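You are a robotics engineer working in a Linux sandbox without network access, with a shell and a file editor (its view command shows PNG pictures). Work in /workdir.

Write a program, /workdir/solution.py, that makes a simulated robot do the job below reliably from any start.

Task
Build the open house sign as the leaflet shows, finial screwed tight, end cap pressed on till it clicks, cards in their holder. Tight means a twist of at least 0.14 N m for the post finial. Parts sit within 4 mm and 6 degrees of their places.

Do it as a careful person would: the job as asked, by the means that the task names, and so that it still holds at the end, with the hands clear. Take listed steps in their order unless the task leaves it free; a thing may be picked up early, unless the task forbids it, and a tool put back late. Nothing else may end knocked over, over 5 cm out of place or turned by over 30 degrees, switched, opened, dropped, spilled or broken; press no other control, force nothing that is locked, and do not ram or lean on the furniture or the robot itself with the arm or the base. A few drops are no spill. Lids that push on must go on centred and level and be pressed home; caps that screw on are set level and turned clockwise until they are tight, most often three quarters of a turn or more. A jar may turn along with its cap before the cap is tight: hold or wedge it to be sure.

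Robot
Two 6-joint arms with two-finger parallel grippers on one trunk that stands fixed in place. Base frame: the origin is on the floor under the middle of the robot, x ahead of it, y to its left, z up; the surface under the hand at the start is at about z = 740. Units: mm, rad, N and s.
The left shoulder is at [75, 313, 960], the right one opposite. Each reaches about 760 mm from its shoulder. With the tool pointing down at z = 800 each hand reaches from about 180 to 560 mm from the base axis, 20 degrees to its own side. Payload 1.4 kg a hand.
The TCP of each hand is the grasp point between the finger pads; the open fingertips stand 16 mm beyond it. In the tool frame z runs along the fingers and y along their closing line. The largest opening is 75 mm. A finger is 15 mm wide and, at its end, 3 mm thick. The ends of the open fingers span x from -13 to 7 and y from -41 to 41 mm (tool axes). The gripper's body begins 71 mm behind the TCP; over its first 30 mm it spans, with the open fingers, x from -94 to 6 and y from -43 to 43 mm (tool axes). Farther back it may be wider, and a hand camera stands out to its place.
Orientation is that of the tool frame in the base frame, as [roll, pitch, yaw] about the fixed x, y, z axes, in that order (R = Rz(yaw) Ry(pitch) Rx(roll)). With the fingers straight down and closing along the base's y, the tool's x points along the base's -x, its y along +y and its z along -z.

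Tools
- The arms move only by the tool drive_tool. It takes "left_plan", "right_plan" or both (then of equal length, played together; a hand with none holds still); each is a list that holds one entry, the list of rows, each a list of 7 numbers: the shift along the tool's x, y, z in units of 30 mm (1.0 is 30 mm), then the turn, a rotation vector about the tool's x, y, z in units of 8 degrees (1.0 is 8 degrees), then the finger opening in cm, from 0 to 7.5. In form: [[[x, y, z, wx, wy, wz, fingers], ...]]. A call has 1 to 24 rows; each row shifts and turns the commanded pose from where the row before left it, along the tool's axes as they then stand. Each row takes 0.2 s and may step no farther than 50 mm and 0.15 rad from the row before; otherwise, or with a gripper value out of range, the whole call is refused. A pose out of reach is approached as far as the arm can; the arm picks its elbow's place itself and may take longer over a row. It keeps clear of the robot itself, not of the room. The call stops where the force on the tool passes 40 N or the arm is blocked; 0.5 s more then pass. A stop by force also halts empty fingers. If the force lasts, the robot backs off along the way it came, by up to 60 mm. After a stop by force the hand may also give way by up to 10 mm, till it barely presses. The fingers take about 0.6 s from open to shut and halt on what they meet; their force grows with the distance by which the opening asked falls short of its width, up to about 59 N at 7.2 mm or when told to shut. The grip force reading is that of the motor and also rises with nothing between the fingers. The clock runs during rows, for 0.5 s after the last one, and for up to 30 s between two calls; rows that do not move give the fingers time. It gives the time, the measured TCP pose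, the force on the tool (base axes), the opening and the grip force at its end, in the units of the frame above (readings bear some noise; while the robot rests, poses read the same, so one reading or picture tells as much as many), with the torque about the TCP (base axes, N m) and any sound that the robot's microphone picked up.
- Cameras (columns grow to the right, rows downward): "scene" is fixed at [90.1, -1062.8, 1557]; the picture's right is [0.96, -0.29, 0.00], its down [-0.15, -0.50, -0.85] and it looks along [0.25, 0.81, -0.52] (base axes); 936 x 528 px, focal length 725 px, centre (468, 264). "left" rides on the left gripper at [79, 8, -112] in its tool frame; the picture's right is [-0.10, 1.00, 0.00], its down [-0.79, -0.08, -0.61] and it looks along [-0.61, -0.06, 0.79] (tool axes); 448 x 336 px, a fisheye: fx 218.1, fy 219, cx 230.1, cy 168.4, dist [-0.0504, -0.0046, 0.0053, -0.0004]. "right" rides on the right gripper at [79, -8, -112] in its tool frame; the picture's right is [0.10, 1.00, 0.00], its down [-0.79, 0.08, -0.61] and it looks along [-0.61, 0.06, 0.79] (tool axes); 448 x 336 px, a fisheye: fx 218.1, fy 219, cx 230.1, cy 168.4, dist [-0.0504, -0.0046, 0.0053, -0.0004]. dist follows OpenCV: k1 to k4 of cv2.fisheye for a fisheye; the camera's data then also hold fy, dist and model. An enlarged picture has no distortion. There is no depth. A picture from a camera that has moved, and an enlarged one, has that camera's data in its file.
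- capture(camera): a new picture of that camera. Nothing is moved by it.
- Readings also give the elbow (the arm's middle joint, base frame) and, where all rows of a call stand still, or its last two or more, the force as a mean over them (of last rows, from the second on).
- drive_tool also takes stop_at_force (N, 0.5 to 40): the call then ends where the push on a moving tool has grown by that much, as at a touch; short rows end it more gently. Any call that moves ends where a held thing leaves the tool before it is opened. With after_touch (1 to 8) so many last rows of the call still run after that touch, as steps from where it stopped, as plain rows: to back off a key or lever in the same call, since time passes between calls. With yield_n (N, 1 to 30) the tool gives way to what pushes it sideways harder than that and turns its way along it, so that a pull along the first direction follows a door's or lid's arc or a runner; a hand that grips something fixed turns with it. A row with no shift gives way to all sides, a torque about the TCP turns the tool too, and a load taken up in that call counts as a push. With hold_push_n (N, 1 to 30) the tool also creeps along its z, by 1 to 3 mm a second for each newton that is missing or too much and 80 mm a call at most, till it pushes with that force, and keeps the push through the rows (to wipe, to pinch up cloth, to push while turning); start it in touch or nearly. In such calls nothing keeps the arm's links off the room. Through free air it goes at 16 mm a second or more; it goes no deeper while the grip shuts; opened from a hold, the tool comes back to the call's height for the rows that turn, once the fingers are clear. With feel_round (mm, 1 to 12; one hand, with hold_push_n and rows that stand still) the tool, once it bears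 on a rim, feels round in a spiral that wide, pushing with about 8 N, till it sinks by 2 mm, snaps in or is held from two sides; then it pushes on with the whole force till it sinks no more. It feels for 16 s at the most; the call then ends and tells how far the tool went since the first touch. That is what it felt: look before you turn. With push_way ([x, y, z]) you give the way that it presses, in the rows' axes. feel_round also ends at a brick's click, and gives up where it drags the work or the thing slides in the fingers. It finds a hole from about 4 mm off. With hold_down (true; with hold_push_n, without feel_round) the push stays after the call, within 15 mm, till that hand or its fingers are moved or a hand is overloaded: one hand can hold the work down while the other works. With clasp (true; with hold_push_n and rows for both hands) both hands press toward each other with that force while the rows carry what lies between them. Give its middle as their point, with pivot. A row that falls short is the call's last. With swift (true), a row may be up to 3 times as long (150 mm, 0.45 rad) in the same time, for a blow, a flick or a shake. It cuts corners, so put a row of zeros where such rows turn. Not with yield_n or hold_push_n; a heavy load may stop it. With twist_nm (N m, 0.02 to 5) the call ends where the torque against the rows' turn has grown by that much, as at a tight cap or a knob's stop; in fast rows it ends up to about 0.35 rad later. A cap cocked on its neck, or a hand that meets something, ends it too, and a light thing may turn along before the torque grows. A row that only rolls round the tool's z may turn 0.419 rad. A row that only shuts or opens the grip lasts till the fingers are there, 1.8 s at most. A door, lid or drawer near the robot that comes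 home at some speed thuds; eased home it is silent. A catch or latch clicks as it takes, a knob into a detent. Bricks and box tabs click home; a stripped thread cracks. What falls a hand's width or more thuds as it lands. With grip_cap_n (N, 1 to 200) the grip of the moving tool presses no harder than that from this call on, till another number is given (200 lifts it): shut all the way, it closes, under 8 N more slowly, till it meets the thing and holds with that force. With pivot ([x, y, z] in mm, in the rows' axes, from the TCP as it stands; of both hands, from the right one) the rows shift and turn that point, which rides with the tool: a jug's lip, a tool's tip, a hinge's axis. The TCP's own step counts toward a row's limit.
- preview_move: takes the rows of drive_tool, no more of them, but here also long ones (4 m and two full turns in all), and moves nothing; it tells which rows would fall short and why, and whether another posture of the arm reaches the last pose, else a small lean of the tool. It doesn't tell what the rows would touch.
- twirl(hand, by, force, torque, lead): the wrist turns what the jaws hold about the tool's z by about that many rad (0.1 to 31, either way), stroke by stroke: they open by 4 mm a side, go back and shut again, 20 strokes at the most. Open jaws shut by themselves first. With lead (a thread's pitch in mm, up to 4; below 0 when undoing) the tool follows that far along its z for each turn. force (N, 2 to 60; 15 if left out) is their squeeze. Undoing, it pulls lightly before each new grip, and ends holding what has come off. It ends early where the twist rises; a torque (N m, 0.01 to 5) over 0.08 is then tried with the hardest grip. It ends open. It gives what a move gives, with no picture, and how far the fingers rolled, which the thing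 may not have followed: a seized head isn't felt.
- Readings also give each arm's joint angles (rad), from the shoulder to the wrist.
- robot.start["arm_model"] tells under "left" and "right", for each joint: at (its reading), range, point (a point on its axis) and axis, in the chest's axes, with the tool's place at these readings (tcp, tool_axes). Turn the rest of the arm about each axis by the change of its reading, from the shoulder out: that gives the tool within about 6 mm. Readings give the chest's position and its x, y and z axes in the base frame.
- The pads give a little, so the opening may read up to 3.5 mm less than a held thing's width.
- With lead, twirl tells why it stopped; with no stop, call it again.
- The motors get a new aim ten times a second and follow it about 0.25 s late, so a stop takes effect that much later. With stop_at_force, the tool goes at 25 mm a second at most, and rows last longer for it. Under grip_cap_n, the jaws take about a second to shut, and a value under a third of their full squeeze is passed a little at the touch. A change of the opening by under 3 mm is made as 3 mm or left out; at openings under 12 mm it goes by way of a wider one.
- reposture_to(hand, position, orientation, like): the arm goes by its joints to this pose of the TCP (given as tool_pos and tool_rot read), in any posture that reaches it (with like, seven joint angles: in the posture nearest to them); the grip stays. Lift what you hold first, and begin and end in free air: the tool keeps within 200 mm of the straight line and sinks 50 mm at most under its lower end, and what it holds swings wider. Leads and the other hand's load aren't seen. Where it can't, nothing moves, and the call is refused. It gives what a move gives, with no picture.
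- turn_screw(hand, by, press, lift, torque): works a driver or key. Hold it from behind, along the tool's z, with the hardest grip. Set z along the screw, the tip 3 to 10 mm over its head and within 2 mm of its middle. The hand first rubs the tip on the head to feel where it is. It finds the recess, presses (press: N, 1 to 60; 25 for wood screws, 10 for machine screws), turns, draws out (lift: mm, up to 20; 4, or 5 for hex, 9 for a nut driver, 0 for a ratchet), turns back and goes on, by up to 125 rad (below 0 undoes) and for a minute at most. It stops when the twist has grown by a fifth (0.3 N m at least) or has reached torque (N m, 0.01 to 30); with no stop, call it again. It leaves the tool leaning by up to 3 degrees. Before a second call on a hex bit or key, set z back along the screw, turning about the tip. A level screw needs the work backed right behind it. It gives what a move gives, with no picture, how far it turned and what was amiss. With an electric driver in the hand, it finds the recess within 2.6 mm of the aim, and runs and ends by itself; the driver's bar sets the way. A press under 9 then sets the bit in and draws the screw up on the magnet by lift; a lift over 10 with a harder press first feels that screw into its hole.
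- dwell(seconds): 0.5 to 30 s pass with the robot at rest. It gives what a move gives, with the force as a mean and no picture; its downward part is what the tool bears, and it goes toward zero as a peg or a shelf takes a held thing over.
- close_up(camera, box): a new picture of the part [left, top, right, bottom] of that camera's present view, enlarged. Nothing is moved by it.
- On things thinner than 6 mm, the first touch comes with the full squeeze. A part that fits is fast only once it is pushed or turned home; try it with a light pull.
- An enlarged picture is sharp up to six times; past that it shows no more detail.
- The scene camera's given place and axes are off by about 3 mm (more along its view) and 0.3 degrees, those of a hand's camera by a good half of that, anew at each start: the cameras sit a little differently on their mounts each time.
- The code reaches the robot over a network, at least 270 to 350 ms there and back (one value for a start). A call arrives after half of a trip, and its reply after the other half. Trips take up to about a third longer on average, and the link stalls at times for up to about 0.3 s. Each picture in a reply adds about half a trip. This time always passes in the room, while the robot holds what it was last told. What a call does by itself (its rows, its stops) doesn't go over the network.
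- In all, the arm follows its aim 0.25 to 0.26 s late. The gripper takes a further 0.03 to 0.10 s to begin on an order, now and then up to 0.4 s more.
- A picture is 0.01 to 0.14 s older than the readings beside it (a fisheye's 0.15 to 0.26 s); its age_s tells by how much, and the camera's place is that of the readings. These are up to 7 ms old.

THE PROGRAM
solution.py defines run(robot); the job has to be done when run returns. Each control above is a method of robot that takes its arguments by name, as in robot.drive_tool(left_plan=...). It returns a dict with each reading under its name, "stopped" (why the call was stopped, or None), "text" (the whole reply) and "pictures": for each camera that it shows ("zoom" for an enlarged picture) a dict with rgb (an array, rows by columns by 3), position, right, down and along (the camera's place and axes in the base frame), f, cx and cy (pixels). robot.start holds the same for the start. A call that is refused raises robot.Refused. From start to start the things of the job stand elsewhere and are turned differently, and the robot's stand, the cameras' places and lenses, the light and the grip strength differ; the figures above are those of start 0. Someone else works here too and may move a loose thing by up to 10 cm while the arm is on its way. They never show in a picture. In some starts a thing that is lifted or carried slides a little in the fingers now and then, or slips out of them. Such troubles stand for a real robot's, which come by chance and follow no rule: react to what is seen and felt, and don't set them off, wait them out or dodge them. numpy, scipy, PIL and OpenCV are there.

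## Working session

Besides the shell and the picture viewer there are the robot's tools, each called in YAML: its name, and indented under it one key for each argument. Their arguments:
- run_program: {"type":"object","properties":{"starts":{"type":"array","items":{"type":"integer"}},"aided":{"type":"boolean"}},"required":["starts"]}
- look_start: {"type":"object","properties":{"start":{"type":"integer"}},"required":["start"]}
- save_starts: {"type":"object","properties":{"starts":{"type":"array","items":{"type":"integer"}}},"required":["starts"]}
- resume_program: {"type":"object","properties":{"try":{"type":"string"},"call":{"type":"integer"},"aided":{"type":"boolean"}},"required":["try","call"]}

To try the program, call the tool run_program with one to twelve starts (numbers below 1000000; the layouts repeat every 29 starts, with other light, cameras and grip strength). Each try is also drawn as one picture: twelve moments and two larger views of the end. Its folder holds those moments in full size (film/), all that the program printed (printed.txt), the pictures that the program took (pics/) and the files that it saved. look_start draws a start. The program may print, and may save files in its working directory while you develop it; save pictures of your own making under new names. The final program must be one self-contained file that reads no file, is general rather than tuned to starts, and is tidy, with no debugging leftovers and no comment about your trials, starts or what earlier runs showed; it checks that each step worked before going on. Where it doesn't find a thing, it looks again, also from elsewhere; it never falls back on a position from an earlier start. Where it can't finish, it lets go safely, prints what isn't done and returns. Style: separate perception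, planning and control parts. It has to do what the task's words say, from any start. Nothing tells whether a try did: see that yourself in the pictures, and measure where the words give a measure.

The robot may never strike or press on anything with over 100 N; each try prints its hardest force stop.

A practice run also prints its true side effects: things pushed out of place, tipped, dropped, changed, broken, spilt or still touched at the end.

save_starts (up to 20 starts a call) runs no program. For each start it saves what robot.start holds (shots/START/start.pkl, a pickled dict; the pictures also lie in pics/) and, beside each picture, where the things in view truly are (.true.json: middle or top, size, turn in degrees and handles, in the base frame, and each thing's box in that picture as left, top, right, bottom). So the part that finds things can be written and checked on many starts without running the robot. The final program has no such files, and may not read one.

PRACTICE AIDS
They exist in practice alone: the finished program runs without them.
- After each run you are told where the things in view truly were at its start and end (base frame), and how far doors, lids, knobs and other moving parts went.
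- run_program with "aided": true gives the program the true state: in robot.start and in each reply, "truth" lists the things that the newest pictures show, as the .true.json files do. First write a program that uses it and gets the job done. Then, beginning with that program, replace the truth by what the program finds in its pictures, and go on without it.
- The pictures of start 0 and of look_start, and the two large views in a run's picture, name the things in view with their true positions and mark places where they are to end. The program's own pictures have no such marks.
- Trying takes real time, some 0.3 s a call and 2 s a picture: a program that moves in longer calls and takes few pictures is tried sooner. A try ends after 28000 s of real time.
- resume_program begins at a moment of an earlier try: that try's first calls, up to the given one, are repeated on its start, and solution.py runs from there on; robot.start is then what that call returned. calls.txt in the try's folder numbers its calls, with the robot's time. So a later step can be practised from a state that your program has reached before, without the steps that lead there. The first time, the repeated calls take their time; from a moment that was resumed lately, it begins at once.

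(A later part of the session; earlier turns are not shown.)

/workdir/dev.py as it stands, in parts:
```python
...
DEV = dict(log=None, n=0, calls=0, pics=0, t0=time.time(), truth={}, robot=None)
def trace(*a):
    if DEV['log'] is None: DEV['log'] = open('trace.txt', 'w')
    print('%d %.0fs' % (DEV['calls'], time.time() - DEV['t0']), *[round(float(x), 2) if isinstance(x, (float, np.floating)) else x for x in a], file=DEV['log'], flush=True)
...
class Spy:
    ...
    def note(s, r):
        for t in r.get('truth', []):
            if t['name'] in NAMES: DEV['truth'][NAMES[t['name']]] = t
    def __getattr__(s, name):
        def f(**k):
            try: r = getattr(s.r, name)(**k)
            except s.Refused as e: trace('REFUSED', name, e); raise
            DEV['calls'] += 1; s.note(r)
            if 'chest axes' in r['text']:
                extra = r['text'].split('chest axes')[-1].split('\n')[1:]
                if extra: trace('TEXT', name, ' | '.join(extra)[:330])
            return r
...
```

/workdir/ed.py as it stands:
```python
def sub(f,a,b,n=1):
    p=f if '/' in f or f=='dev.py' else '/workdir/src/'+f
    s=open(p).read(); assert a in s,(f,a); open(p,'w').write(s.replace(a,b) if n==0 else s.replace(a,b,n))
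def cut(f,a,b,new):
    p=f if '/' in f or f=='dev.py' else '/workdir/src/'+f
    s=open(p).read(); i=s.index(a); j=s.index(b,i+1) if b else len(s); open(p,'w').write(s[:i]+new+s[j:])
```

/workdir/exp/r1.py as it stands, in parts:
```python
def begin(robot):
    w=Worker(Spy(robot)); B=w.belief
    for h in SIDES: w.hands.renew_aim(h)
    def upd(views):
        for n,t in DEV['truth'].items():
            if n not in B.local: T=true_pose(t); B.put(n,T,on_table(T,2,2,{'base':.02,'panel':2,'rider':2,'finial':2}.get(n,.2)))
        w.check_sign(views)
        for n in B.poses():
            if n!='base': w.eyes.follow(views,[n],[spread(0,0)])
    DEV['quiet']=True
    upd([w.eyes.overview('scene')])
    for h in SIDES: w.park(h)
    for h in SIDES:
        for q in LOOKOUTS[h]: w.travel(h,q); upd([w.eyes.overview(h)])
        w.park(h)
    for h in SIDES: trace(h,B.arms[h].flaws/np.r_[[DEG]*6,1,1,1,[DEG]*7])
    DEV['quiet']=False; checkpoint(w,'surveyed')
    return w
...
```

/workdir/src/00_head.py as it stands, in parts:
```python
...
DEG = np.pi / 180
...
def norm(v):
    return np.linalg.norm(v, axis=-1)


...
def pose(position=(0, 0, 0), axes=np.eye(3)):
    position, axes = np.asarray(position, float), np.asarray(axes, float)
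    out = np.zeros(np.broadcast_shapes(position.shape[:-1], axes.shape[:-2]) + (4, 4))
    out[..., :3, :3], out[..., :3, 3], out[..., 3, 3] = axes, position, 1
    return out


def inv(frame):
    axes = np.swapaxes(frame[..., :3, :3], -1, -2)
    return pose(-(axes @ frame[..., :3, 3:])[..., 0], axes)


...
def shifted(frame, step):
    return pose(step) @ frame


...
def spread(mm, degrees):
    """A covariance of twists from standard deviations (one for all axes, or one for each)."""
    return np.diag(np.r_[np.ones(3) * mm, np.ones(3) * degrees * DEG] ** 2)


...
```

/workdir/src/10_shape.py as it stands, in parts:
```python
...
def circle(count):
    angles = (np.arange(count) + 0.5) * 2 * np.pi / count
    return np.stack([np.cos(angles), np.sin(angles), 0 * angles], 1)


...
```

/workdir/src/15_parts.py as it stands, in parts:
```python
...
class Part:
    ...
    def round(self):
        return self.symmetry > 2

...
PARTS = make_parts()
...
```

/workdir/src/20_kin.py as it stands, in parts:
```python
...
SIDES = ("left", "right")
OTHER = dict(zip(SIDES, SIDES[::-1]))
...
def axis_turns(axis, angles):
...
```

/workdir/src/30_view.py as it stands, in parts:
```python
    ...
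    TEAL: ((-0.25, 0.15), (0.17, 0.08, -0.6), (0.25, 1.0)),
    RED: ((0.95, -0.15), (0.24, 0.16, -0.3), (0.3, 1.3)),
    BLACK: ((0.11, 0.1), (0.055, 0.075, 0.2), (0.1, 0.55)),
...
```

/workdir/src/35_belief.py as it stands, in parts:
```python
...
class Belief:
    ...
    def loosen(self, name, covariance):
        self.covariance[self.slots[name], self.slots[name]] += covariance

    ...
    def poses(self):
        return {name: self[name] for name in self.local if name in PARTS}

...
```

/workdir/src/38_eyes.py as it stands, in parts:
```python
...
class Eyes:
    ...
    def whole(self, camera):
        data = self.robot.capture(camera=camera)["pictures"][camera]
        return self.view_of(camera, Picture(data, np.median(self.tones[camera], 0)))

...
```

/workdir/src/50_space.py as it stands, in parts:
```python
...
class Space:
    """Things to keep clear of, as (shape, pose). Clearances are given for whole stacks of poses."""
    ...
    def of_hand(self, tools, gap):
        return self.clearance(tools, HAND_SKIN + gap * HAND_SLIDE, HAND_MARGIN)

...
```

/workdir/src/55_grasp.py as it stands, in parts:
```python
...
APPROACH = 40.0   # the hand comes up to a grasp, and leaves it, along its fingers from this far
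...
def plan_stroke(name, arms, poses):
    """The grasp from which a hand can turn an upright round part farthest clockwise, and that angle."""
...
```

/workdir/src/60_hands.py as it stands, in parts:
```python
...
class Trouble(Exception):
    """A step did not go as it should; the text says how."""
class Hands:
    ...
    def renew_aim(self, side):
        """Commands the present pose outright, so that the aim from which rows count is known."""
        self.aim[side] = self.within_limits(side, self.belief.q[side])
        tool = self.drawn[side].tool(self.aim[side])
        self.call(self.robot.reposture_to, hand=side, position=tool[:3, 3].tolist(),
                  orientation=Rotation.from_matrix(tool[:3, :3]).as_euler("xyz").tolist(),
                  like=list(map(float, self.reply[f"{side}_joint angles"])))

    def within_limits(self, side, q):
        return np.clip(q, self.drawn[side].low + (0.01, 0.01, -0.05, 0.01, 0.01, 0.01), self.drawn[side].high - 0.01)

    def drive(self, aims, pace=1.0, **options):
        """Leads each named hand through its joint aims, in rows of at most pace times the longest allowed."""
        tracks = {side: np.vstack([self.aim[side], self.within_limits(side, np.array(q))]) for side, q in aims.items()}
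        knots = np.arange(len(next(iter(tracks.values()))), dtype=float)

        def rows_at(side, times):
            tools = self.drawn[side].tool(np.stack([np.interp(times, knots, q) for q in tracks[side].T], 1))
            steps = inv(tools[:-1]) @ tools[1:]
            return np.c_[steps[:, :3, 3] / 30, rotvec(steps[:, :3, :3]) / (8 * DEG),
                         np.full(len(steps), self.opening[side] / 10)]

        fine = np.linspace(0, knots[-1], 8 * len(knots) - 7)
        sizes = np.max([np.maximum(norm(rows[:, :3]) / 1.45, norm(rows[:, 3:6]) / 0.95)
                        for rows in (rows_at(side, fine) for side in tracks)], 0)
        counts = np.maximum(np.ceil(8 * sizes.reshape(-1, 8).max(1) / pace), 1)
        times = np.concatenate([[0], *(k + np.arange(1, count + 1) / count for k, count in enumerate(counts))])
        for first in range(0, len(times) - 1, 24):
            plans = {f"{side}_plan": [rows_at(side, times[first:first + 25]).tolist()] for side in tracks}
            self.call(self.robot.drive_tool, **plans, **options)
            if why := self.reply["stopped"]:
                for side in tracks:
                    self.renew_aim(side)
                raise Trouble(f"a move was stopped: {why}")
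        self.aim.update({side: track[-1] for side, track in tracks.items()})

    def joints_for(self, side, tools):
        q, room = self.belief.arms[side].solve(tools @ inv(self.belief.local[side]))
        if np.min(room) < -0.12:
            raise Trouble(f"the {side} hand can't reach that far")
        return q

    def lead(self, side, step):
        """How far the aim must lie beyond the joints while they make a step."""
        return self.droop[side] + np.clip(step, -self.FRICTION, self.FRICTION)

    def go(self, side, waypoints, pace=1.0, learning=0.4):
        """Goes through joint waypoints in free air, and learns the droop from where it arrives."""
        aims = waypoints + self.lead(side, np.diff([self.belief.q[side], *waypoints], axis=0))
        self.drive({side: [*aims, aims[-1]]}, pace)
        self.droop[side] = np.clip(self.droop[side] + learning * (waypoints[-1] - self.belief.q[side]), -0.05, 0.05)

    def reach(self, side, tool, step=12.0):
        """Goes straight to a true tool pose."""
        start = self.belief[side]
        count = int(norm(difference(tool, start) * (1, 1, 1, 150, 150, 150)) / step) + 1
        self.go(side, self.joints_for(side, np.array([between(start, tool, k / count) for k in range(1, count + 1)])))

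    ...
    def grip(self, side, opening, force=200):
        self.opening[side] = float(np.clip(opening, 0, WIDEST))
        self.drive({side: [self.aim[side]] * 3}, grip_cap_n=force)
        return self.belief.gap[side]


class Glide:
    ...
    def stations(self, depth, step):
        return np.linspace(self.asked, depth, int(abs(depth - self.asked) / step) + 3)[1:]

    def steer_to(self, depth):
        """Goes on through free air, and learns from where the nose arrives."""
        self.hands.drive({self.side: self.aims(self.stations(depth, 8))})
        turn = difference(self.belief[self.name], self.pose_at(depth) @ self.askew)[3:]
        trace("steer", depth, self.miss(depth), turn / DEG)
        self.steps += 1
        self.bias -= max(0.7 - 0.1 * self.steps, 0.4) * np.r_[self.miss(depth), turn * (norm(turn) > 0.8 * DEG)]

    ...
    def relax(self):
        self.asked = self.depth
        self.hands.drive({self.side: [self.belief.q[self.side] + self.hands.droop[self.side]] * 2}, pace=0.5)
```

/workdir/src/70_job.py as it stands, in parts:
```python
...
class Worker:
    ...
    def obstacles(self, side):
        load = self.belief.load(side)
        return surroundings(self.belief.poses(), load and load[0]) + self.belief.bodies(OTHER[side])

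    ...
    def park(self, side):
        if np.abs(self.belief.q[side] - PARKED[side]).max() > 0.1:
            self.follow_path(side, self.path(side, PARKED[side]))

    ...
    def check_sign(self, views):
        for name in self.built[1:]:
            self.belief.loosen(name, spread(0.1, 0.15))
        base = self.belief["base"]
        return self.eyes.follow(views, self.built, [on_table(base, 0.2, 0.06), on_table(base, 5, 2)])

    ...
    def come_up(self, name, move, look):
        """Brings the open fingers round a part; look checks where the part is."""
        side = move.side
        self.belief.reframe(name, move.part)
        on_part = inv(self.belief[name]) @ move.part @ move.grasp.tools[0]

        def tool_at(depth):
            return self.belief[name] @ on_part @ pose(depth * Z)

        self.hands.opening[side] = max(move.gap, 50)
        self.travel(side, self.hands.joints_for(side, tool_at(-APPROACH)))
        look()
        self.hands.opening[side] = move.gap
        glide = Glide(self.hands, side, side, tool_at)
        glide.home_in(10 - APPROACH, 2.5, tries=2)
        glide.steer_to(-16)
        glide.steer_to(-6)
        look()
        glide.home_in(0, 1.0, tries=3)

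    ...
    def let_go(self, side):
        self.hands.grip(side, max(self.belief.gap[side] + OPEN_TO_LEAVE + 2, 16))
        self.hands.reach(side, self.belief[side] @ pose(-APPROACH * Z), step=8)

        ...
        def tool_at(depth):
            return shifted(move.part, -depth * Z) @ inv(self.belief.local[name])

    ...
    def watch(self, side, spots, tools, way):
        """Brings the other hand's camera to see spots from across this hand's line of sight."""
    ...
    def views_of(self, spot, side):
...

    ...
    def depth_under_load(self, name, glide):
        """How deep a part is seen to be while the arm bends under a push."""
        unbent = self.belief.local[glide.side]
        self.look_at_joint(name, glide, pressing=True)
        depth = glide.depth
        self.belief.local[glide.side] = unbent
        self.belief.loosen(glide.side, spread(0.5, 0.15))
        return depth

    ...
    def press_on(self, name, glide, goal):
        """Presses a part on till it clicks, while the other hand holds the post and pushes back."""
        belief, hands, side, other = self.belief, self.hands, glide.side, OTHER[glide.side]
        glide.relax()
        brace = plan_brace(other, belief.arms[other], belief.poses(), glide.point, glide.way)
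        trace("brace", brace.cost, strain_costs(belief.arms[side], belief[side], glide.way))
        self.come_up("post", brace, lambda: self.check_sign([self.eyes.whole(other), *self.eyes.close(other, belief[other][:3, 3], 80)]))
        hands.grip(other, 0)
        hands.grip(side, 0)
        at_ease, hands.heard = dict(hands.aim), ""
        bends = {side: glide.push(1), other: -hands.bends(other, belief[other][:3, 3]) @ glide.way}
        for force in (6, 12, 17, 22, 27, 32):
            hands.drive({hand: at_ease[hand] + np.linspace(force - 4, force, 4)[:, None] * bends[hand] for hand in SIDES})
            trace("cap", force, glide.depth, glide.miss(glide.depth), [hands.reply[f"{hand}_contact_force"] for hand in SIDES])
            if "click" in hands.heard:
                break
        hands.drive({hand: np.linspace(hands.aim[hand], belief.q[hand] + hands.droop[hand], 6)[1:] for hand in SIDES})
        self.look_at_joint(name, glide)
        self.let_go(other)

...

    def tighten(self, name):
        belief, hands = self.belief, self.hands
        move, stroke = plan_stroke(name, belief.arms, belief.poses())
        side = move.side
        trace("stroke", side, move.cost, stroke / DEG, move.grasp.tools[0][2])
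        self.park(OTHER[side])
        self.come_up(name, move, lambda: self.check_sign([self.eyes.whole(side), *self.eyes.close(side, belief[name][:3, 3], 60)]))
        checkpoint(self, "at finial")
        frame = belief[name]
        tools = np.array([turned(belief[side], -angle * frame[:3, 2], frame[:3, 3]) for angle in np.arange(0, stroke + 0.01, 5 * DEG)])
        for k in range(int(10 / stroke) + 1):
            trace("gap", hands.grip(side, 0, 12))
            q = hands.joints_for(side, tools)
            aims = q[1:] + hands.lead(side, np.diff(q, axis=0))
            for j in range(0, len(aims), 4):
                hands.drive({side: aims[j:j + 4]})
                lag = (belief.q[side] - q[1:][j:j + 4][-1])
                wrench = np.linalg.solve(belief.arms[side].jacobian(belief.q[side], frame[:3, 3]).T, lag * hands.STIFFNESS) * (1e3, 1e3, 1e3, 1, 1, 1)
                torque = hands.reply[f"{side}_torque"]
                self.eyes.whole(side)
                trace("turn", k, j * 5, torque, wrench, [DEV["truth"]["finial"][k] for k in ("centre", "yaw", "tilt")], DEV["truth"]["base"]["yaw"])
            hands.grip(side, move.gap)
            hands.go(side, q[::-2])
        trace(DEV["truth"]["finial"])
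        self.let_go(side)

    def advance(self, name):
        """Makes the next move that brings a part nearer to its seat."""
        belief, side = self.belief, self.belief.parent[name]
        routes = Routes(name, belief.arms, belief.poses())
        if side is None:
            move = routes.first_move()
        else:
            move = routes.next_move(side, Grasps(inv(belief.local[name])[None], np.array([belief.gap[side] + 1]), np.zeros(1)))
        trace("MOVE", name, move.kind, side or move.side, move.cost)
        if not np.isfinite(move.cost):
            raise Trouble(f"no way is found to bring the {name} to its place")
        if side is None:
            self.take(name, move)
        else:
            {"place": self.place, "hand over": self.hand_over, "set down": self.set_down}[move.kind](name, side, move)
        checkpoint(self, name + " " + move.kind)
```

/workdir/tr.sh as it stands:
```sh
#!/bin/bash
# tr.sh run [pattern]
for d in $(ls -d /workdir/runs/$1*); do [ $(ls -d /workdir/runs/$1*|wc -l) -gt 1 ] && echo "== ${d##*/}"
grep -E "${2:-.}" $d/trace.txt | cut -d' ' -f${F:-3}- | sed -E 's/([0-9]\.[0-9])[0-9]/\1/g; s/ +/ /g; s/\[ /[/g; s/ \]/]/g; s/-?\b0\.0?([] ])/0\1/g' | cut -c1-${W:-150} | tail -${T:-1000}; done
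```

```bash
cd /workdir && F=2 ./tr.sh 031 'MOVE|END|ENTERED|PLACED|cap |brace|stroke|TEXT'
```

```text
== 031_start0
30s MOVE post take left 5.8
46s MOVE post place left 0.1
125s ENTERED post 1
149s PLACED post True [0.6 -0.1 0 0 -0.2 -0.6]
149s MOVE finial take right 2.4
165s MOVE finial place right 0.6
205s ENTERED finial 0
223s PLACED finial True [0 0 6.2 0.1 0 0]
223s stroke left 4.0 120.0 [-0.7 0 -0.6 9.]
== 031_start1
29s MOVE post take left 5.3
44s MOVE post place left 0.0
89s ENTERED post 0
111s PLACED post True [0 0 0 0.1 0 -0.1]
112s MOVE arm take right 2.1
128s MOVE arm place right 0.2
178s ENTERED arm 0
210s PLACED arm True [0.2 0.1 -0.4 0 1.2 0.1]
211s MOVE cap take right 9.0
216s fit#34 cap exp 157 found 0.4 moved 1.1mm 0.3deg
220s fit#36 cap exp 164 found 0.4 moved 1.8mm 0.1deg
227s fit#38 cap exp 107 found 0.5 moved 1.1mm 1.5deg
227s checkpoint cap take
227s MOVE cap place right 4.3
237s checkpoint cap lined up
241s fit#40 cap exp 198 found 0.6 moved 1.6mm 1.1deg
249s fit#42 cap exp 192 found 0.5 moved 0.1mm 0.2deg
260s fit#44 cap exp 171 found 0.5 moved 0.1mm 0.4deg
260s ENTERED cap 0
262s brace 1.2 4.0
286s cap 6 9.2 [-2.7 0 2.0] [[-6.2, 9.8, 1.7], [-0.9, -0.6, -1.2]]
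289s cap 12 11.0 [-1.7 -0.1 4.9] [[-1.1, 10.4, 2.1], [-3.6, -1.2, 0.2]]
291s cap 17 11.8 [-2.5 -0.1 4.1] [[-2.9, 14.0, 2.7], [0.9, -10.2, -0.7]]
295s cap 22 13.2 [-3. -0.1 3.8] [[-3.0, 16.8, 2.6], [-0.2, -11.4, -1.2]]
297s cap 27 14.1 [-2.1 -0.2 7.0] [[-2.2, 20.0, 2.6], [-0.6, -12.6, 1.2]]
301s TEXT drive_tool heard: snap
301s cap 32 15.4 [-2.2 -0.2 7.8] [[-6.2, 24.4, 2.1], [-2.1, -12.7, -0.2]]
310s fit#48 cap exp 106 found 0.6 moved 0.3mm 0.7deg
322s fit#50 cap exp 157 found 0.5 moved 2.5mm 0.7deg
322s PLACED cap True [1.7 0.8 -0.8 -0.6 0.1 0]
322s checkpoint cap place
== 031_start4
30s MOVE holder take right 2.2
43s MOVE holder place right 0.5
84s ENTERED holder 0
98s PLACED holder True [0 -0.3 0 0 0 -0.1]
98s MOVE cards take left 1.7
119s MOVE cards place left 0.3
159s ENTERED cards 0
177s PLACED cards True [0.5 0.2 0.1 0.1 0 0]
== 031_start5
29s MOVE post take left 4.4
45s MOVE post place left 1.2
81s ENTERED post 0
100s PLACED post True [0.3 0.2 0.1 0.2 -0.3 0.1]
100s MOVE arm take right 2.6
118s MOVE arm place right 0.7
156s ENTERED arm 0
211s PLACED arm True [0.2 0.3 -1.1 0 1.1 0.2]
212s MOVE rider take left 10.3
222s TEXT drive_tool stops so far: 1, the hardest at 52 N | stopped in row 2 (left hand): the force on the tool passed its limit at 52 N (the readings
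223s TEXT reposture_to stops so far: 1, the hardest at 52 N
223s END Trouble('a move was stopped: stopped in row 2 (left hand): the force on the tool passed its limit at 52 N (the readings are from after the st
```

```bash
cd /workdir && ./tr.sh 031_start0 | sed -n '/MOVE finial place/,$p' | grep -v 'base+'; ./tr.sh 031_start5 | sed -n '/MOVE rider/,$p'; ./tr.sh 031_start5 | sed -n '/ENTERED arm/,/PLACED/p' | grep -v fit; ls runs/031_start5/f*.jpg | tail -1; cp $(ls runs/031_start5/f*.jpg | tail -1) v/b.jpg
```

```text
MOVE finial place right 0.6
checkpoint finial lined up
fit#30 finial exp 241 found 0.4 moved 0.8mm 0.7deg
seen -13.1 [-0.9 0.6 0] [-1.4 0.1 0]
steer -11.0 [-1.3 0 -2.8] [-0.1 0.5 0]
steer -8.0 [-0.8 0.3 -0.5] [-0.1 0.4 0]
fit#32 finial exp 220 found 0.5 moved 0.3mm 0.2deg
seen -8.1 [-2.0 1.7 0] [-0.2 0.4 0]
steer -5.0 [0 -0.1 -0.3] [-0.3 0.4 0]
steer -2.5 [0.6 0.1 0.8] [-0.2 0.2 0]
steer -2.5 [0.7 0 1.0] [-0.1 0.2 0]
steer -2.5 [0.7 0 1.0] [-0.1 0.2 0]
steer -2.5 [-0.2 0.7 -0.4] [-0.2 0.3 0]
press 3.0 1 0 -> 5.1 [-0.2 -0.2 0] [-0.5 0.4 -0.1] [-0.9, 0.0, 4.3]
fit#34 finial exp 179 found 0.3 moved 0.3mm 0.5deg
seen 4.7 [0 0 0] [-0.3 -0.1 -0.6]
ENTERED finial 0
press 8.4 3 1 -> 6.4 [-0.1 0.2 0] [0.1 -0.3 0] [-1.5, -0.9, 4.1]
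fit#36 finial exp 178 found 0.3 moved 0.2mm 1.0deg
seen 4.9 [0 0 0] [-0.5 0 -0.3]
released at [-0.6 -0.5 7.1 0.1 -0.4 -0.2]
fit#38 finial exp 247 found 0.6 moved 6.3mm 0.1deg
PLACED finial True [0 0 6.2 0.1 0 0]
stroke left 4.0 120.0 [-0.7 0 -0.6 9.]
steer -30.0 [0.7 1.5 1.9] [0 -0.1 0.3]
steer -30.0 [0.9 0.1 0.8] [0 -0.2 0.2]
steer -16 [-1.0 1.7 -0.3] [0.2 0 0.3]
steer -6 [-0.4 -0.9 0.1] [0 -0.1 0.3]
steer 0 [-1.3 -0.7 -3.9] [0.1 0.1 0]
steer 0 [0.4 0.3 -3.8] [0.1 0 0.1]
steer 0 [1.5 -0.5 -1.6] [0 -0.2 0.1]
checkpoint at finial
gap 30.6
turn 0 0 [0.0, 0.0, 0] [19.6 -21.3 13.2 3.5 6.6 4.3] [[495.0, 60.0, 979.0], -148.0, 0] -90.0
turn 0 20 [0.0, 0.0, 0] [9.1 -6.5 6. 1.2 2.6 1.0] [[495.0, 60.0, 979.0], -168.0, 0] -90.0
turn 0 40 [0.0, 0.0, 0] [8.7 -6.3 4.1 1.3 2.1 0.5] [[495.0, 60.0, 979.0], 172.0, 0] -90.0
turn 0 60 [0.0, 0.0, 0] [-8.4 -1.8 -3.5 -0.6 -2.1 1.4] [[495.0, 60.0, 979.0], 152.0, 0] -90.0
turn 0 80 [0.0, -0.0, 0] [-19.6 1.4 -8.7 -2.8 -4.6 3.4] [[495.0, 61.0, 979.0], 133.0, 0] -90.0
turn 0 100 [0.0, 0.0, 0] [-13.5 -2. -4.5 -1.1 -3.0 3.1] [[495.0, 61.0, 979.0], 113.0, 0] -90.0
gap 30.9
turn 1 0 [0.0, 0.0, 0.1] [0.3 -3.5 0.8 0.6 0.3 1.1] [[495.0, 60.0, 979.0], 93.0, 0] -90.0
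turn 1 20 [0.0, 0.0, 0] [-2.3 -1.9 1.4 0.3 -0.2 0.7] [[495.0, 60.0, 979.0], 73.0, 0] -90.0
turn 1 40 [0.0, 0.0, 0] [9.0 -5.9 4.2 1.3 2.3 0.5] [[495.0, 60.0, 979.0], 53.0, 0] -90.0
turn 1 60 [-0.0, -0.1, 0] [-14.8 3.1 -6.0 -1.8 -3.6 1.7] [[494.0, 61.0, 979.0], 33.0, 0] -90.0
turn 1 80 [0.0, 0.0, 0] [-17.1 0 -7.4 -1.9 -4.0 2.9] [[495.0, 61.0, 979.0], 13.0, 0] -90.0
turn 1 100 [0.0, -0.0, 0] [-49.5 1.5 -19.4 -5.0 -10.9 10.0] [[495.0, 62.0, 979.0], -8.0, 1] -90.0
gap 30.6
turn 2 0 [0.0, 0.0, 0] [10.5 -9.9 5.2 1.7 3.1 1.9] [[494.0, 60.0, 978.0], -14.0, 0] -90.0
turn 2 20 [0.0, 0.0, 0] [16.9 -15. 8.1 2.8 4.8 1.9] [[493.0, 61.0, 978.0], -34.0, 1] -90.0
turn 2 40 [0.0, 0.0, 0] [5.4 -4.1 1.6 0.7 1.2 0.5] [[494.0, 61.0, 978.0], -54.0, 1] -90.0
turn 2 60 [-0.0, -0.0, 0] [-16.7 1.7 -9.4 -2.1 -4.3 2.0] [[493.0, 62.0, 978.0], -74.0, 1] -90.0
turn 2 80 [-0.0, -0.0, 0] [-2. -6.0 -1.8 0.2 -0.6 1.2] [[494.0, 62.0, 978.0], -94.0, 1] -90.0
turn 2 100 [0.0, 0.0, 0] [-47.7 1.1 -19.4 -5.0 -10.5 9.8] [[495.0, 62.0, 978.0], -114.0, 1] -90.0
gap 30.6
turn 3 0 [0.0, -0.0, 0.1] [8.1 -13.7 5.7 2.1 3.1 3.0] [[495.0, 60.0, 978.0], -136.0, 0] -90.0
turn 3 20 [0.0, 0.1, 0.2] [-7.5 1.0 -2.0 -0.4 -1.7 0.6] [[494.0, 61.0, 978.0], -162.0, 0] -90.0
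turn 3 40 [-0.0, -0.0, 0] [5.7 -3.6 1.7 0.7 1.2 0.2] [[495.0, 61.0, 978.0], 176.0, 0] -90.0
turn 3 60 [-0.0, -0.0, 0] [-15.5 1.4 -6.0 -1.5 -3.7 1.8] [[494.0, 61.0, 978.0], 156.0, 1] -90.0
turn 3 80 [-0.0, -0.0, 0] [-13.4 -3.3 -5.0 -0.9 -3.1 2.7] [[495.0, 61.0, 978.0], 135.0, 0] -90.0
turn 3 100 [0.1, -0.0, 0] [-59.6 2.3 -24.6 -6.3 -13.1 12.0] [[494.0, 62.0, 978.0], 116.0, 1] -90.0
gap 31.2
turn 4 0 [0.0, -0.0, 0.1] [15.1 -19.9 7.6 3.1 4.9 4.1] [[495.0, 60.0, 978.0], 96.0, 0] -90.0
turn 4 20 [0.0, 0.0, 0.1] [-9.4 0.3 -5.4 -0.4 -2.7 0.6] [[495.0, 60.0, 978.0], 76.0, 0] -90.0
turn 4 40 [0.0, 0.1, 0.1] [-0.2 -0.4 0.2 0 0 0.2] [[497.0, 59.0, 978.0], 39.0, 1] -90.0
turn 4 60 [-0.0, -0.0, 0] [-13.6 0.7 -4.7 -1.2 -3.2 1.7] [[496.0, 59.0, 978.0], 20.0, 0] -90.0
turn 4 80 [0.0, -0.0, 0] [-32.5 3.2 -12.0 -3.7 -7.4 5.0] [[495.0, 59.0, 978.0], -1.0, 0] -90.0
turn 4 100 [-0.0, -0.0, 0] [-63.3 2.9 -24.6 -6.6 -13.9 12.6] [[494.0, 59.0, 977.0], -21.0, 0] -90.0
{'name': 'post finial', 'centre': [495.0, 60.0, 977.0], 'size': [32.0, 32.0, 42.0], 'yaw': -20.0, 'tilt': 0, 'foot_top_z': [957.0, 998.0]}
checkpoint finial place
MOVE rider take left 10.3
fit#35 base++ exp 0 found 0 moved 0.0mm 0.0deg
fit#36 rider exp 222 found 0.5 moved 3.1mm 0.8deg
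steer -30.0 [15.6 -4.1 21.6] [-4.5 -4.4 1.4]
steer -30.0 [13.7 -6.1 16.8] [-4.6 -3.8 1.2]
TEXT drive_tool stops so far: 1, the hardest at 52 N | stopped in row 2 (left hand): the force on the tool passed its limit at 52 N (the readings are 
TEXT reposture_to stops so far: 1, the hardest at 52 N
END Trouble('a move was stopped: stopped in row 2 (left hand): the force on the tool passed its limit at 52 N (the readings are from after the stop); 
ENTERED arm 0
press 20.4 1.5 0 -> 19.6 [1.0 0 0] [-1.0 -0.4 0.3] [-8.7, -1.8, -4.1]
press 31.6 1.5 0 -> 25.0 [0.5 0 -0.2] [-1.2 -0.3 0.1] [-9.6, -9.9, -0.7]
press 37.0 1.5 0 -> 28.5 [-0.3 0 -0.6] [-1.6 -0.1 0.1] [-5.6, -10.7, 0.7]
seen 22.3 [0.5 0 -0.1] [-0.9 -0.9 -0.2]
press 38.8 3 1 -> 40.8 [-0.7 0 -0.6] [-0.6 0.2 0.2] [-7.2, -1.8, -3.3]
press 52.8 3 1 -> 54.7 [-1.0 0 -1.1] [-0.3 0.3 0] [6.8, 0.0, 1.4]
press 57.0 3 1 -> 56.6 [-1.0 0 -1.5] [-1.0 0.1 0] [-8.0, -3.2, -4.5]
seen 56.2 [0.3 0 0] [0 -0.3 -0.1]
released at [0.3 -0.1 1.0 0.3 -0.1 -0.2]
PLACED arm True [0.2 0.3 -1.1 0 1.1 0.2]
runs/031_start5/f036.jpg
```

View /workdir/v/b.jpg

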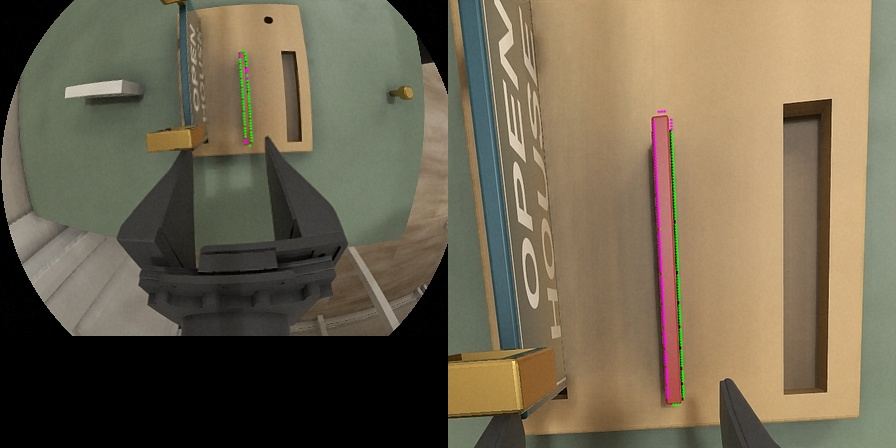

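```bash
cd /workdir && cat > /tmp/e.py <<'EOF'
from ed import *
H='60_hands.py'; J='70_job.py'; P='15_parts.py'
sub(H,"self.within_limits(side, self.belief.q[side])","self.within_limits(side, self.belief.q[side] + self.droop[side])")
sub(H,'''        """Leads each named hand through its joint aims, in rows of at most pace times the longest allowed."""''',
'''        """Leads each named hand through its joint aims, in rows of at most pace times the longest allowed.

        False if the twist stop that was asked for ended the move.
        """''')
sub(H,'''                raise Trouble(f"a move was stopped: {why}")
        self.aim.update({side: track[-1] for side, track in tracks.items()})
''','''                if "twist_nm" in options and "passed its limit" not in why:
                    return False
                raise Trouble(f"a move was stopped: {why}")
        self.aim.update({side: track[-1] for side, track in tracks.items()})
        return True
''')
sub(H,'''        self.drive({side: [*aims, aims[-1]]}, pace)
''','''        self.drive({side: [*aims, aims[-1]]}, pace)
        self.check_free(side)
''')
sub(H,'''    def reach(self''','''    def check_free(self, side):
        """Gives way at once if something has held the hand back."""
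        lag = self.aim[side] - self.droop[side] - self.belief.q[side]
        if (np.abs(lag) > 0.025 + 3 * self.FRICTION).any():
            self.relax(side)
            raise Trouble(f"the {side} hand met something")

    def relax(self, *sides):
        self.drive({side: np.linspace(self.aim[side], self.belief.q[side] + self.droop[side], 4)[1:] for side in sides})

    def reach(self''')
sub(H,'''        self.hands.drive({self.side: self.aims(self.stations(depth, 8))})
''','''        self.hands.drive({self.side: self.aims(self.stations(depth, 8))})
        self.hands.check_free(self.side)
''')
sub(H,"        self.hands.drive({self.side: [self.belief.q[self.side] + self.hands.droop[self.side]] * 2}, pace=0.5)","        self.hands.relax(self.side)")
sub(J,'''        self.hands.opening[side] = max(move.gap, 50)
''','''        roomy = Space(self.obstacles(side)).of_hand(tool_at(-APPROACH)[None], 50)[0] > 8
        self.hands.opening[side] = max(move.gap, 50 * roomy)
''')
sub(J,'''for force in (6, 12, 17, 22, 27, 32):''','''for force in (8, 16, 22, 27, 32, 37, 42, 46):''')
sub(J,'''if "click" in hands.heard:''','''if "click" in hands.heard or "snap" in hands.heard:''')
cut(J,"        hands.drive({hand: np.linspace(hands.aim[hand]","        self.look_at_joint","        hands.relax(*SIDES)\n")
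cut(J,"    def tighten","    def advance",'''    def tighten(self, name):
        """Turns a part clockwise, stroke by stroke, till it sits on its host and withstands the twist."""
        belief, hands = self.belief, self.hands
        move, stroke = plan_stroke(name, belief.arms, belief.poses())
        side = move.side
        trace("stroke", side, move.cost, stroke / DEG, move.grasp.tools[0][2])
        angles = np.linspace(0, stroke, int(stroke / (7 * DEG)) + 2)
        on_seat = (inv(belief[PARTS[name].host] @ PARTS[name].seat) @ move.part)[:3, :3] @ axis_turns(2, -angles)

        def height():
            return (belief.local[name] - PARTS[name].seat)[2, 3]

        def tools():
            return belief[PARTS[name].host] @ PARTS[name].seat @ pose(height() * Z, on_seat) @ move.grasp.tools[0]

        def look():
            belief.loosen(name, spread((0, 0, 0.5), 0))
            self.check_sign(self.views_of(belief[name][:3, 3], side))
            trace("height", height(), [DEV["truth"]["finial"][k] for k in ("centre", "yaw", "tilt")], DEV["truth"]["base"]["yaw"])

        self.park(OTHER[side])
        self.watch(side, belief[name][:3, 3] + 25 * circle(5), [*tools()[::4], *tools()[::4] @ pose(-APPROACH * Z)], Z)
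        self.come_up(name, move, look)
        for k in range(int(9 * 2 * np.pi / stroke)):
            slow = height() < 1.0
            trace("gap", hands.grip(side, 0, 12 if slow else 8))
            q = hands.joints_for(side, tools())
            aims = q[1:] + hands.lead(side, np.diff(q, axis=0))
            if not slow:
                hands.drive({side: aims})
            for j in range(0, len(aims), 4) if slow else ():
                done = hands.drive({side: aims[j:j + 4]}, pace=0.25, twist_nm=0.2)
                self.eyes.whole(side)
                trace("turn", k, j * 7, done, (np.array(hands.reply[f"{side}_torque"]) * 100).round(), [DEV["truth"]["finial"][k] for k in ("centre", "yaw", "tilt")], DEV["truth"]["base"]["yaw"])
                if not done:
                    DEV["stops"] = DEV.get("stops", 0) + 1
                    break
            hands.grip(side, move.gap)
            hands.go(side, q[:norm(q - belief.q[side]).argmin() + 1][::-1])
            belief.local[name] = shifted(belief.local[name], -stroke / (2 * np.pi) * Z * (not slow))
            if slow or k % 4 == 3 or height() < 1.5:
                look()
            if DEV.get("stops", 0) > 3:
                break
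        self.let_go(side)

''')
sub('30_view.py',"RED: ((0.95, -0.15), (0.24, 0.16, -0.3), (0.3, 1.3))","RED: ((0.85, -0.12), (0.26, 0.16, -0.3), (0.3, 1.6))")
sub('dev.py',"DEV['calls'] += 1; s.note(r)","DEV['calls'] += 1; s.note(r); DEV['calls'] < 22 and DEV.setdefault('rec', []).append((name, k, r))")
sub('/workdir/exp/r1.py',"    DEV['quiet']=False;","    pickle.dump((robot.start,DEV['rec'],DEV['truth']),open('survey.pkl','wb'))\n    DEV['quiet']=False;")
EOF
PYTHONPATH=/workdir python3 /tmp/e.py; ./go.sh - 0 8: post finial / 10 11 12: post arm peg panel cap rider
```

```text
(no output)
```

run_program:
  starts: [29,8,10,11,12]
  aided: true

```text
start 29: the program ran to its end; ended at 255 s after 161 calls; force stops 0; side effects: none; picture: runs/032_start29/film.png
truly, at the start (base frame, mm): sign post middle [294.0, 145.0, 754.0], turned -76.0 degrees; sign arm middle [341.0, -114.0, 754.0], turned -79.0 degrees; brass locking peg middle [603.0, -143.0, 760.0], turned 43.0 degrees; hanging sign panel middle [500.0, 253.0, 806.0], turned -104.0 degrees; rider strip middle [466.0, 288.0, 764.0], turned -104.0 degrees; card holder middle [449.0, -250.0, 754.0], turned 50.0 degrees; sales card pack middle [659.0, 284.0, 765.0], turned 125.0 degrees; arm end cap middle [270.0, -227.0, 749.0], turned -50.0 degrees; post finial middle [242.0, -68.0, 755.0], turned -176.0 degrees; sign parts rack middle [460.0, 263.0, 749.0], turned -104.0 degrees; sign base middle [470.0, -25.0, 768.0], turned -90.0 degrees
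truly, at the end (base frame, mm): sign post middle [495.0, 60.0, 858.0], turned 90.0 degrees; sign arm middle [341.0, -114.0, 754.0], turned -79.0 degrees; brass locking peg middle [603.0, -143.0, 760.0], turned 43.0 degrees; hanging sign panel middle [500.0, 253.0, 806.0], turned -104.0 degrees; rider strip middle [466.0, 288.0, 764.0], turned -104.0 degrees; card holder middle [449.0, -250.0, 754.0], turned 50.0 degrees; sales card pack middle [659.0, 284.0, 765.0], turned 125.0 degrees; arm end cap middle [270.0, -227.0, 749.0], turned -50.0 degrees; post finial middle [495.0, 60.0, 979.0], turned -127.0 degrees; sign base middle [470.0, -25.0, 768.0], turned -90.0 degrees; sign parts rack middle [460.0, 263.0, 749.0], turned -104.0 degrees; sign leaflet middle [743.0, -205.0, 873.0], turned -89.0 degrees
Trouble('the right hand met something')

start 8: the program ran to its end; ended at 264 s after 161 calls; force stops 0; side effects: sign post is still touched; sign finial is still touched; picture: runs/032_start8/film.png
truly, at the start (base frame, mm): sign post middle [328.0, 100.0, 754.0], turned -72.0 degrees; sign arm middle [349.0, -169.0, 754.0], turned -84.0 degrees; brass locking peg middle [583.0, 28.0, 760.0], turned -94.0 degrees; hanging sign panel middle [548.0, 203.0, 806.0], turned -119.0 degrees; rider strip middle [524.0, 246.0, 764.0], turned -119.0 degrees; card holder middle [362.0, -406.0, 754.0], turned -134.0 degrees; sales card pack middle [346.0, 304.0, 765.0], turned 57.0 degrees; arm end cap middle [243.0, -260.0, 749.0], turned 163.0 degrees; post finial middle [407.0, -328.0, 755.0], turned -83.0 degrees; sign base middle [470.0, -75.0, 768.0], turned -90.0 degrees; sign parts rack middle [512.0, 223.0, 749.0], turned -119.0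 degrees
truly, at the end (base frame, mm): sign post middle [495.0, 10.0, 858.0], turned 90.0 degrees; sign arm middle [349.0, -169.0, 754.0], turned -84.0 degrees; brass locking peg middle [583.0, 28.0, 760.0], turned -94.0 degrees; hanging sign panel middle [548.0, 203.0, 806.0], turned -119.0 degrees; rider strip middle [524.0, 246.0, 764.0], turned -119.0 degrees; card holder middle [362.0, -406.0, 754.0], turned -134.0 degrees; sales card pack middle [346.0, 304.0, 765.0], turned 57.0 degrees; arm end cap middle [243.0, -260.0, 749.0], turned 163.0 degrees; post finial middle [494.0, 11.0, 978.0], turned -15.0 degrees; sign base middle [470.0, -75.0, 768.0], turned -90.0 degrees; sign parts rack middle [512.0, 223.0, 749.0], turned -119.0 degrees; sign leaflet middle [666.0, -314.0, 873.0], turned -86.0 degrees
Trouble('a move was stopped: stopped in row 10 (right hand): the held thing left the tool; the commanded pose is now the measured one')

start 10: the program ran to its end; ended at 152 s after 92 calls; force stops 0; side effects: sign arm is still touched; picture: runs/032_start10/film.png
truly, at the start (base frame, mm): sign post middle [309.0, 113.0, 754.0], turned -84.0 degrees; sign arm middle [287.0, -129.0, 754.0], turned -62.0 degrees; brass locking peg middle [534.0, 163.0, 760.0], turned 63.0 degrees; hanging sign panel middle [473.0, 172.0, 806.0], turned -83.0 degrees; rider strip middle [428.0, 193.0, 764.0], turned -83.0 degrees; card holder middle [608.0, -280.0, 754.0], turned 97.0 degrees; sales card pack middle [552.0, 308.0, 765.0], turned 148.0 degrees; arm end cap middle [413.0, -376.0, 749.0], turned 137.0 degrees; post finial middle [607.0, -69.0, 755.0], turned -8.0 degrees; sign parts rack middle [432.0, 167.0, 749.0], turned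 -83.0 degrees; sign base middle [470.0, -75.0, 768.0], turned -90.0 degrees
truly, at the end (base frame, mm): sign post middle [496.0, 11.0, 858.0], turned 90.0 degrees; sign arm middle [489.0, -90.0, 904.0], turned 132.0 degrees; brass locking peg middle [534.0, 163.0, 760.0], turned 63.0 degrees; hanging sign panel middle [473.0, 172.0, 806.0], turned -83.0 degrees; rider strip middle [428.0, 193.0, 764.0], turned -83.0 degrees; card holder middle [608.0, -280.0, 754.0], turned 97.0 degrees; sales card pack middle [552.0, 308.0, 765.0], turned 148.0 degrees; arm end cap middle [413.0, -376.0, 749.0], turned 137.0 degrees; post finial middle [607.0, -69.0, 755.0], turned -8.0 degrees; sign base middle [470.0, -75.0, 768.0], turned -90.0 degrees; sign parts rack middle [432.0, 167.0, 749.0], turned -83.0 degrees; sign leaflet middle [767.0, -324.0, 873.0], turned -92.0 degrees
Trouble('the right hand met something')

start 11: the program ran to its end; ended at 315 s after 208 calls; force stops 0; side effects: sign panel is still touched; picture: runs/032_start11/film.png
truly, at the start (base frame, mm): sign post middle [315.0, 91.0, 754.0], turned -82.0 degrees; sign arm middle [407.0, -109.0, 754.0], turned -99.0 degrees; brass locking peg middle [617.0, 272.0, 760.0], turned 75.0 degrees; hanging sign panel middle [550.0, 301.0, 806.0], turned -83.0 degrees; rider strip middle [506.0, 322.0, 764.0], turned -83.0 degrees; card holder middle [617.0, -326.0, 754.0], turned 92.0 degrees; sales card pack middle [542.0, 207.0, 765.0], turned -178.0 degrees; arm end cap middle [537.0, -415.0, 749.0], turned 96.0 degrees; post finial middle [619.0, -187.0, 755.0], turned -1.0 degrees; sign parts rack middle [509.0, 297.0, 749.0], turned -83.0 degrees; sign base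 middle [520.0, 25.0, 768.0], turned -90.0 degrees
truly, at the end (base frame, mm): sign post middle [545.0, 109.0, 858.0], turned 90.0 degrees; sign arm middle [545.0, 21.0, 908.0], turned 89.0 degrees; brass locking peg middle [545.0, 131.0, 919.0], turned -22.0 degrees; hanging sign panel middle [551.0, 299.0, 806.0], turned -83.0 degrees; rider strip middle [506.0, 322.0, 764.0], turned -83.0 degrees; card holder middle [617.0, -326.0, 754.0], turned 92.0 degrees; sales card pack middle [542.0, 207.0, 765.0], turned -178.0 degrees; post finial middle [619.0, -187.0, 755.0], turned -1.0 degrees; sign parts rack middle [509.0, 296.0, 749.0], turned -83.0 degrees; sign base middle [520.0, 25.0, 768.0], turned -90.0 degrees; sign leaflet middle [806.0, -183.0, 873.0], turned -94.0 degrees
Trouble("the panel isn't where it was")

start 12: the program ran to its end; ended at 316 s after 207 calls; force stops 0; side effects: sign panel is still touched; picture: runs/032_start12/film.png
truly, at the start (base frame, mm): sign post middle [246.0, 60.0, 754.0], turned -90.0 degrees; sign arm middle [377.0, -198.0, 754.0], turned -91.0 degrees; brass locking peg middle [342.0, 227.0, 760.0], turned -164.0 degrees; hanging sign panel middle [616.0, 179.0, 806.0], turned -103.0 degrees; rider strip middle [581.0, 214.0, 764.0], turned -103.0 degrees; card holder middle [549.0, -297.0, 754.0], turned -113.0 degrees; sales card pack middle [449.0, 231.0, 765.0], turned -73.0 degrees; arm end cap middle [246.0, -290.0, 749.0], turned -5.0 degrees; post finial middle [488.0, -407.0, 755.0], turned -91.0 degrees; sign parts rack middle [575.0, 188.0, 749.0], turned -103.0 degrees; sign base middle [470.0, -75.0, 768.0], turned -90.0 degrees
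truly, at the end (base frame, mm): sign post middle [502.0, 16.0, 858.0], turned -74.0 degrees; sign arm middle [529.0, -64.0, 911.0], turned -108.0 degrees; brass locking peg middle [494.0, 39.0, 918.0], turned 141.0 degrees; hanging sign panel middle [511.0, -204.0, 860.0], turned -148.0 degrees; rider strip middle [580.0, 214.0, 764.0], turned -103.0 degrees; card holder middle [549.0, -297.0, 754.0], turned -113.0 degrees; sales card pack middle [449.0, 231.0, 765.0], turned -73.0 degrees; arm end cap middle [246.0, -290.0, 749.0], turned -5.0 degrees; post finial middle [488.0, -407.0, 755.0], turned -91.0 degrees; sign base middle [500.0, -73.0, 768.0], turned -75.0 degrees; sign leaflet middle [766.0, -311.0, 873.0], turned -86.0 degrees; sign parts rack middle [574.0, 188.0, 749.0], turned -103.0 degrees
Trouble('the left hand met something')
```

```bash
cd /workdir && F=2 ./tr.sh 032 'MOVE|END|ENTERED|PLACED|s cap |brace|stroke|TEXT|height|turn'
```

```text
== 032_start10
26s MOVE post take left 4.3
39s MOVE post place left 0.0
79s ENTERED post 0
103s PLACED post True [0.2 0 0 0 -0.1 -0.2]
104s MOVE arm take right 2.2
125s MOVE arm place right 0.2
166s END Trouble('the right hand met something')
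== 032_start11
25s MOVE post take left 4.5
39s MOVE post place left 0.2
95s ENTERED post 0
121s PLACED post True [0.1 0.2 0.3 0.1 0 0.1]
121s MOVE arm take right 4.2
140s MOVE arm place right 0.2
188s ENTERED arm 0
216s PLACED arm True [0.5 0 -0.2 0.1 1.1 -0.1]
218s MOVE peg take left 17.3
236s MOVE peg set down left 16.5
260s MOVE peg take left 6.4
281s MOVE peg place left 2.9
326s ENTERED peg 0
342s PLACED peg True [3.3 -0.5 -0.2 -0.8 -0.6 0]
343s MOVE panel take left 7.6
355s END Trouble("the panel isn't where it was")
== 032_start12
26s MOVE post take right 4.2
39s MOVE post place right 0.3
76s ENTERED post 0
99s PLACED post True [0.5 0 -0.2 0 -0.2 -0.2]
100s MOVE arm take right 2.1
119s MOVE arm place right 0.1
168s ENTERED arm 0
201s PLACED arm True [0.4 -0.1 -0.2 -0.3 1.2 -0.2]
202s MOVE peg take left 2.8
220s MOVE peg place left 0.9
269s ENTERED peg 0
286s PLACED peg True [2.5 0 -0.3 -0.1 -0.6 0]
287s MOVE panel take left 8.2
307s MOVE panel place left 1.3
355s ENTERED panel 0
386s END Trouble('the left hand met something')
== 032_start29
27s MOVE post take left 5.8
42s MOVE post place left 0.2
170s ENTERED post 2
196s PLACED post True [0.6 -0.1 0 -0.2 -0.1 -0.2]
196s MOVE finial take right 2.3
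216s MOVE finial place right 0.7
261s ENTERED finial 0
282s PLACED finial True [0.1 -0.1 6. 0.1 -0.7 0]
282s stroke left 3.9 120.0 [-0.8 0 -0.5 9.]
289s END Trouble('the right hand met something')
== 032_start8
26s MOVE post take left 6.4
40s MOVE post place left 1.8
77s ENTERED post 0
99s PLACED post True [0 0 0.1 -0.1 -0.1 0]
99s MOVE finial take right 3.7
114s MOVE finial place right 0.2
155s ENTERED finial 0
176s PLACED finial True [0 0 6.2 0 0.1 0]
176s stroke right 4.2 110.0 [-0.8 0 -0.5 9.]
189s height 6.1 [[495.0, 10.0, 979.0], 128.0, 0] -90.0
197s height 6.2 [[495.0, 10.0, 979.0], 128.0, 0] -90.0
258s height 5.0 [[495.0, 10.0, 978.0], 51.0, 0] -90.0
264s TEXT drive_tool stopped in row 10 (right hand): the held thing left the tool; the commanded pose is now the measured one
266s END Trouble('a move was stopped: stopped in row 10 (right hand): the held thing left the tool; the commanded pose is now the measured one')
```

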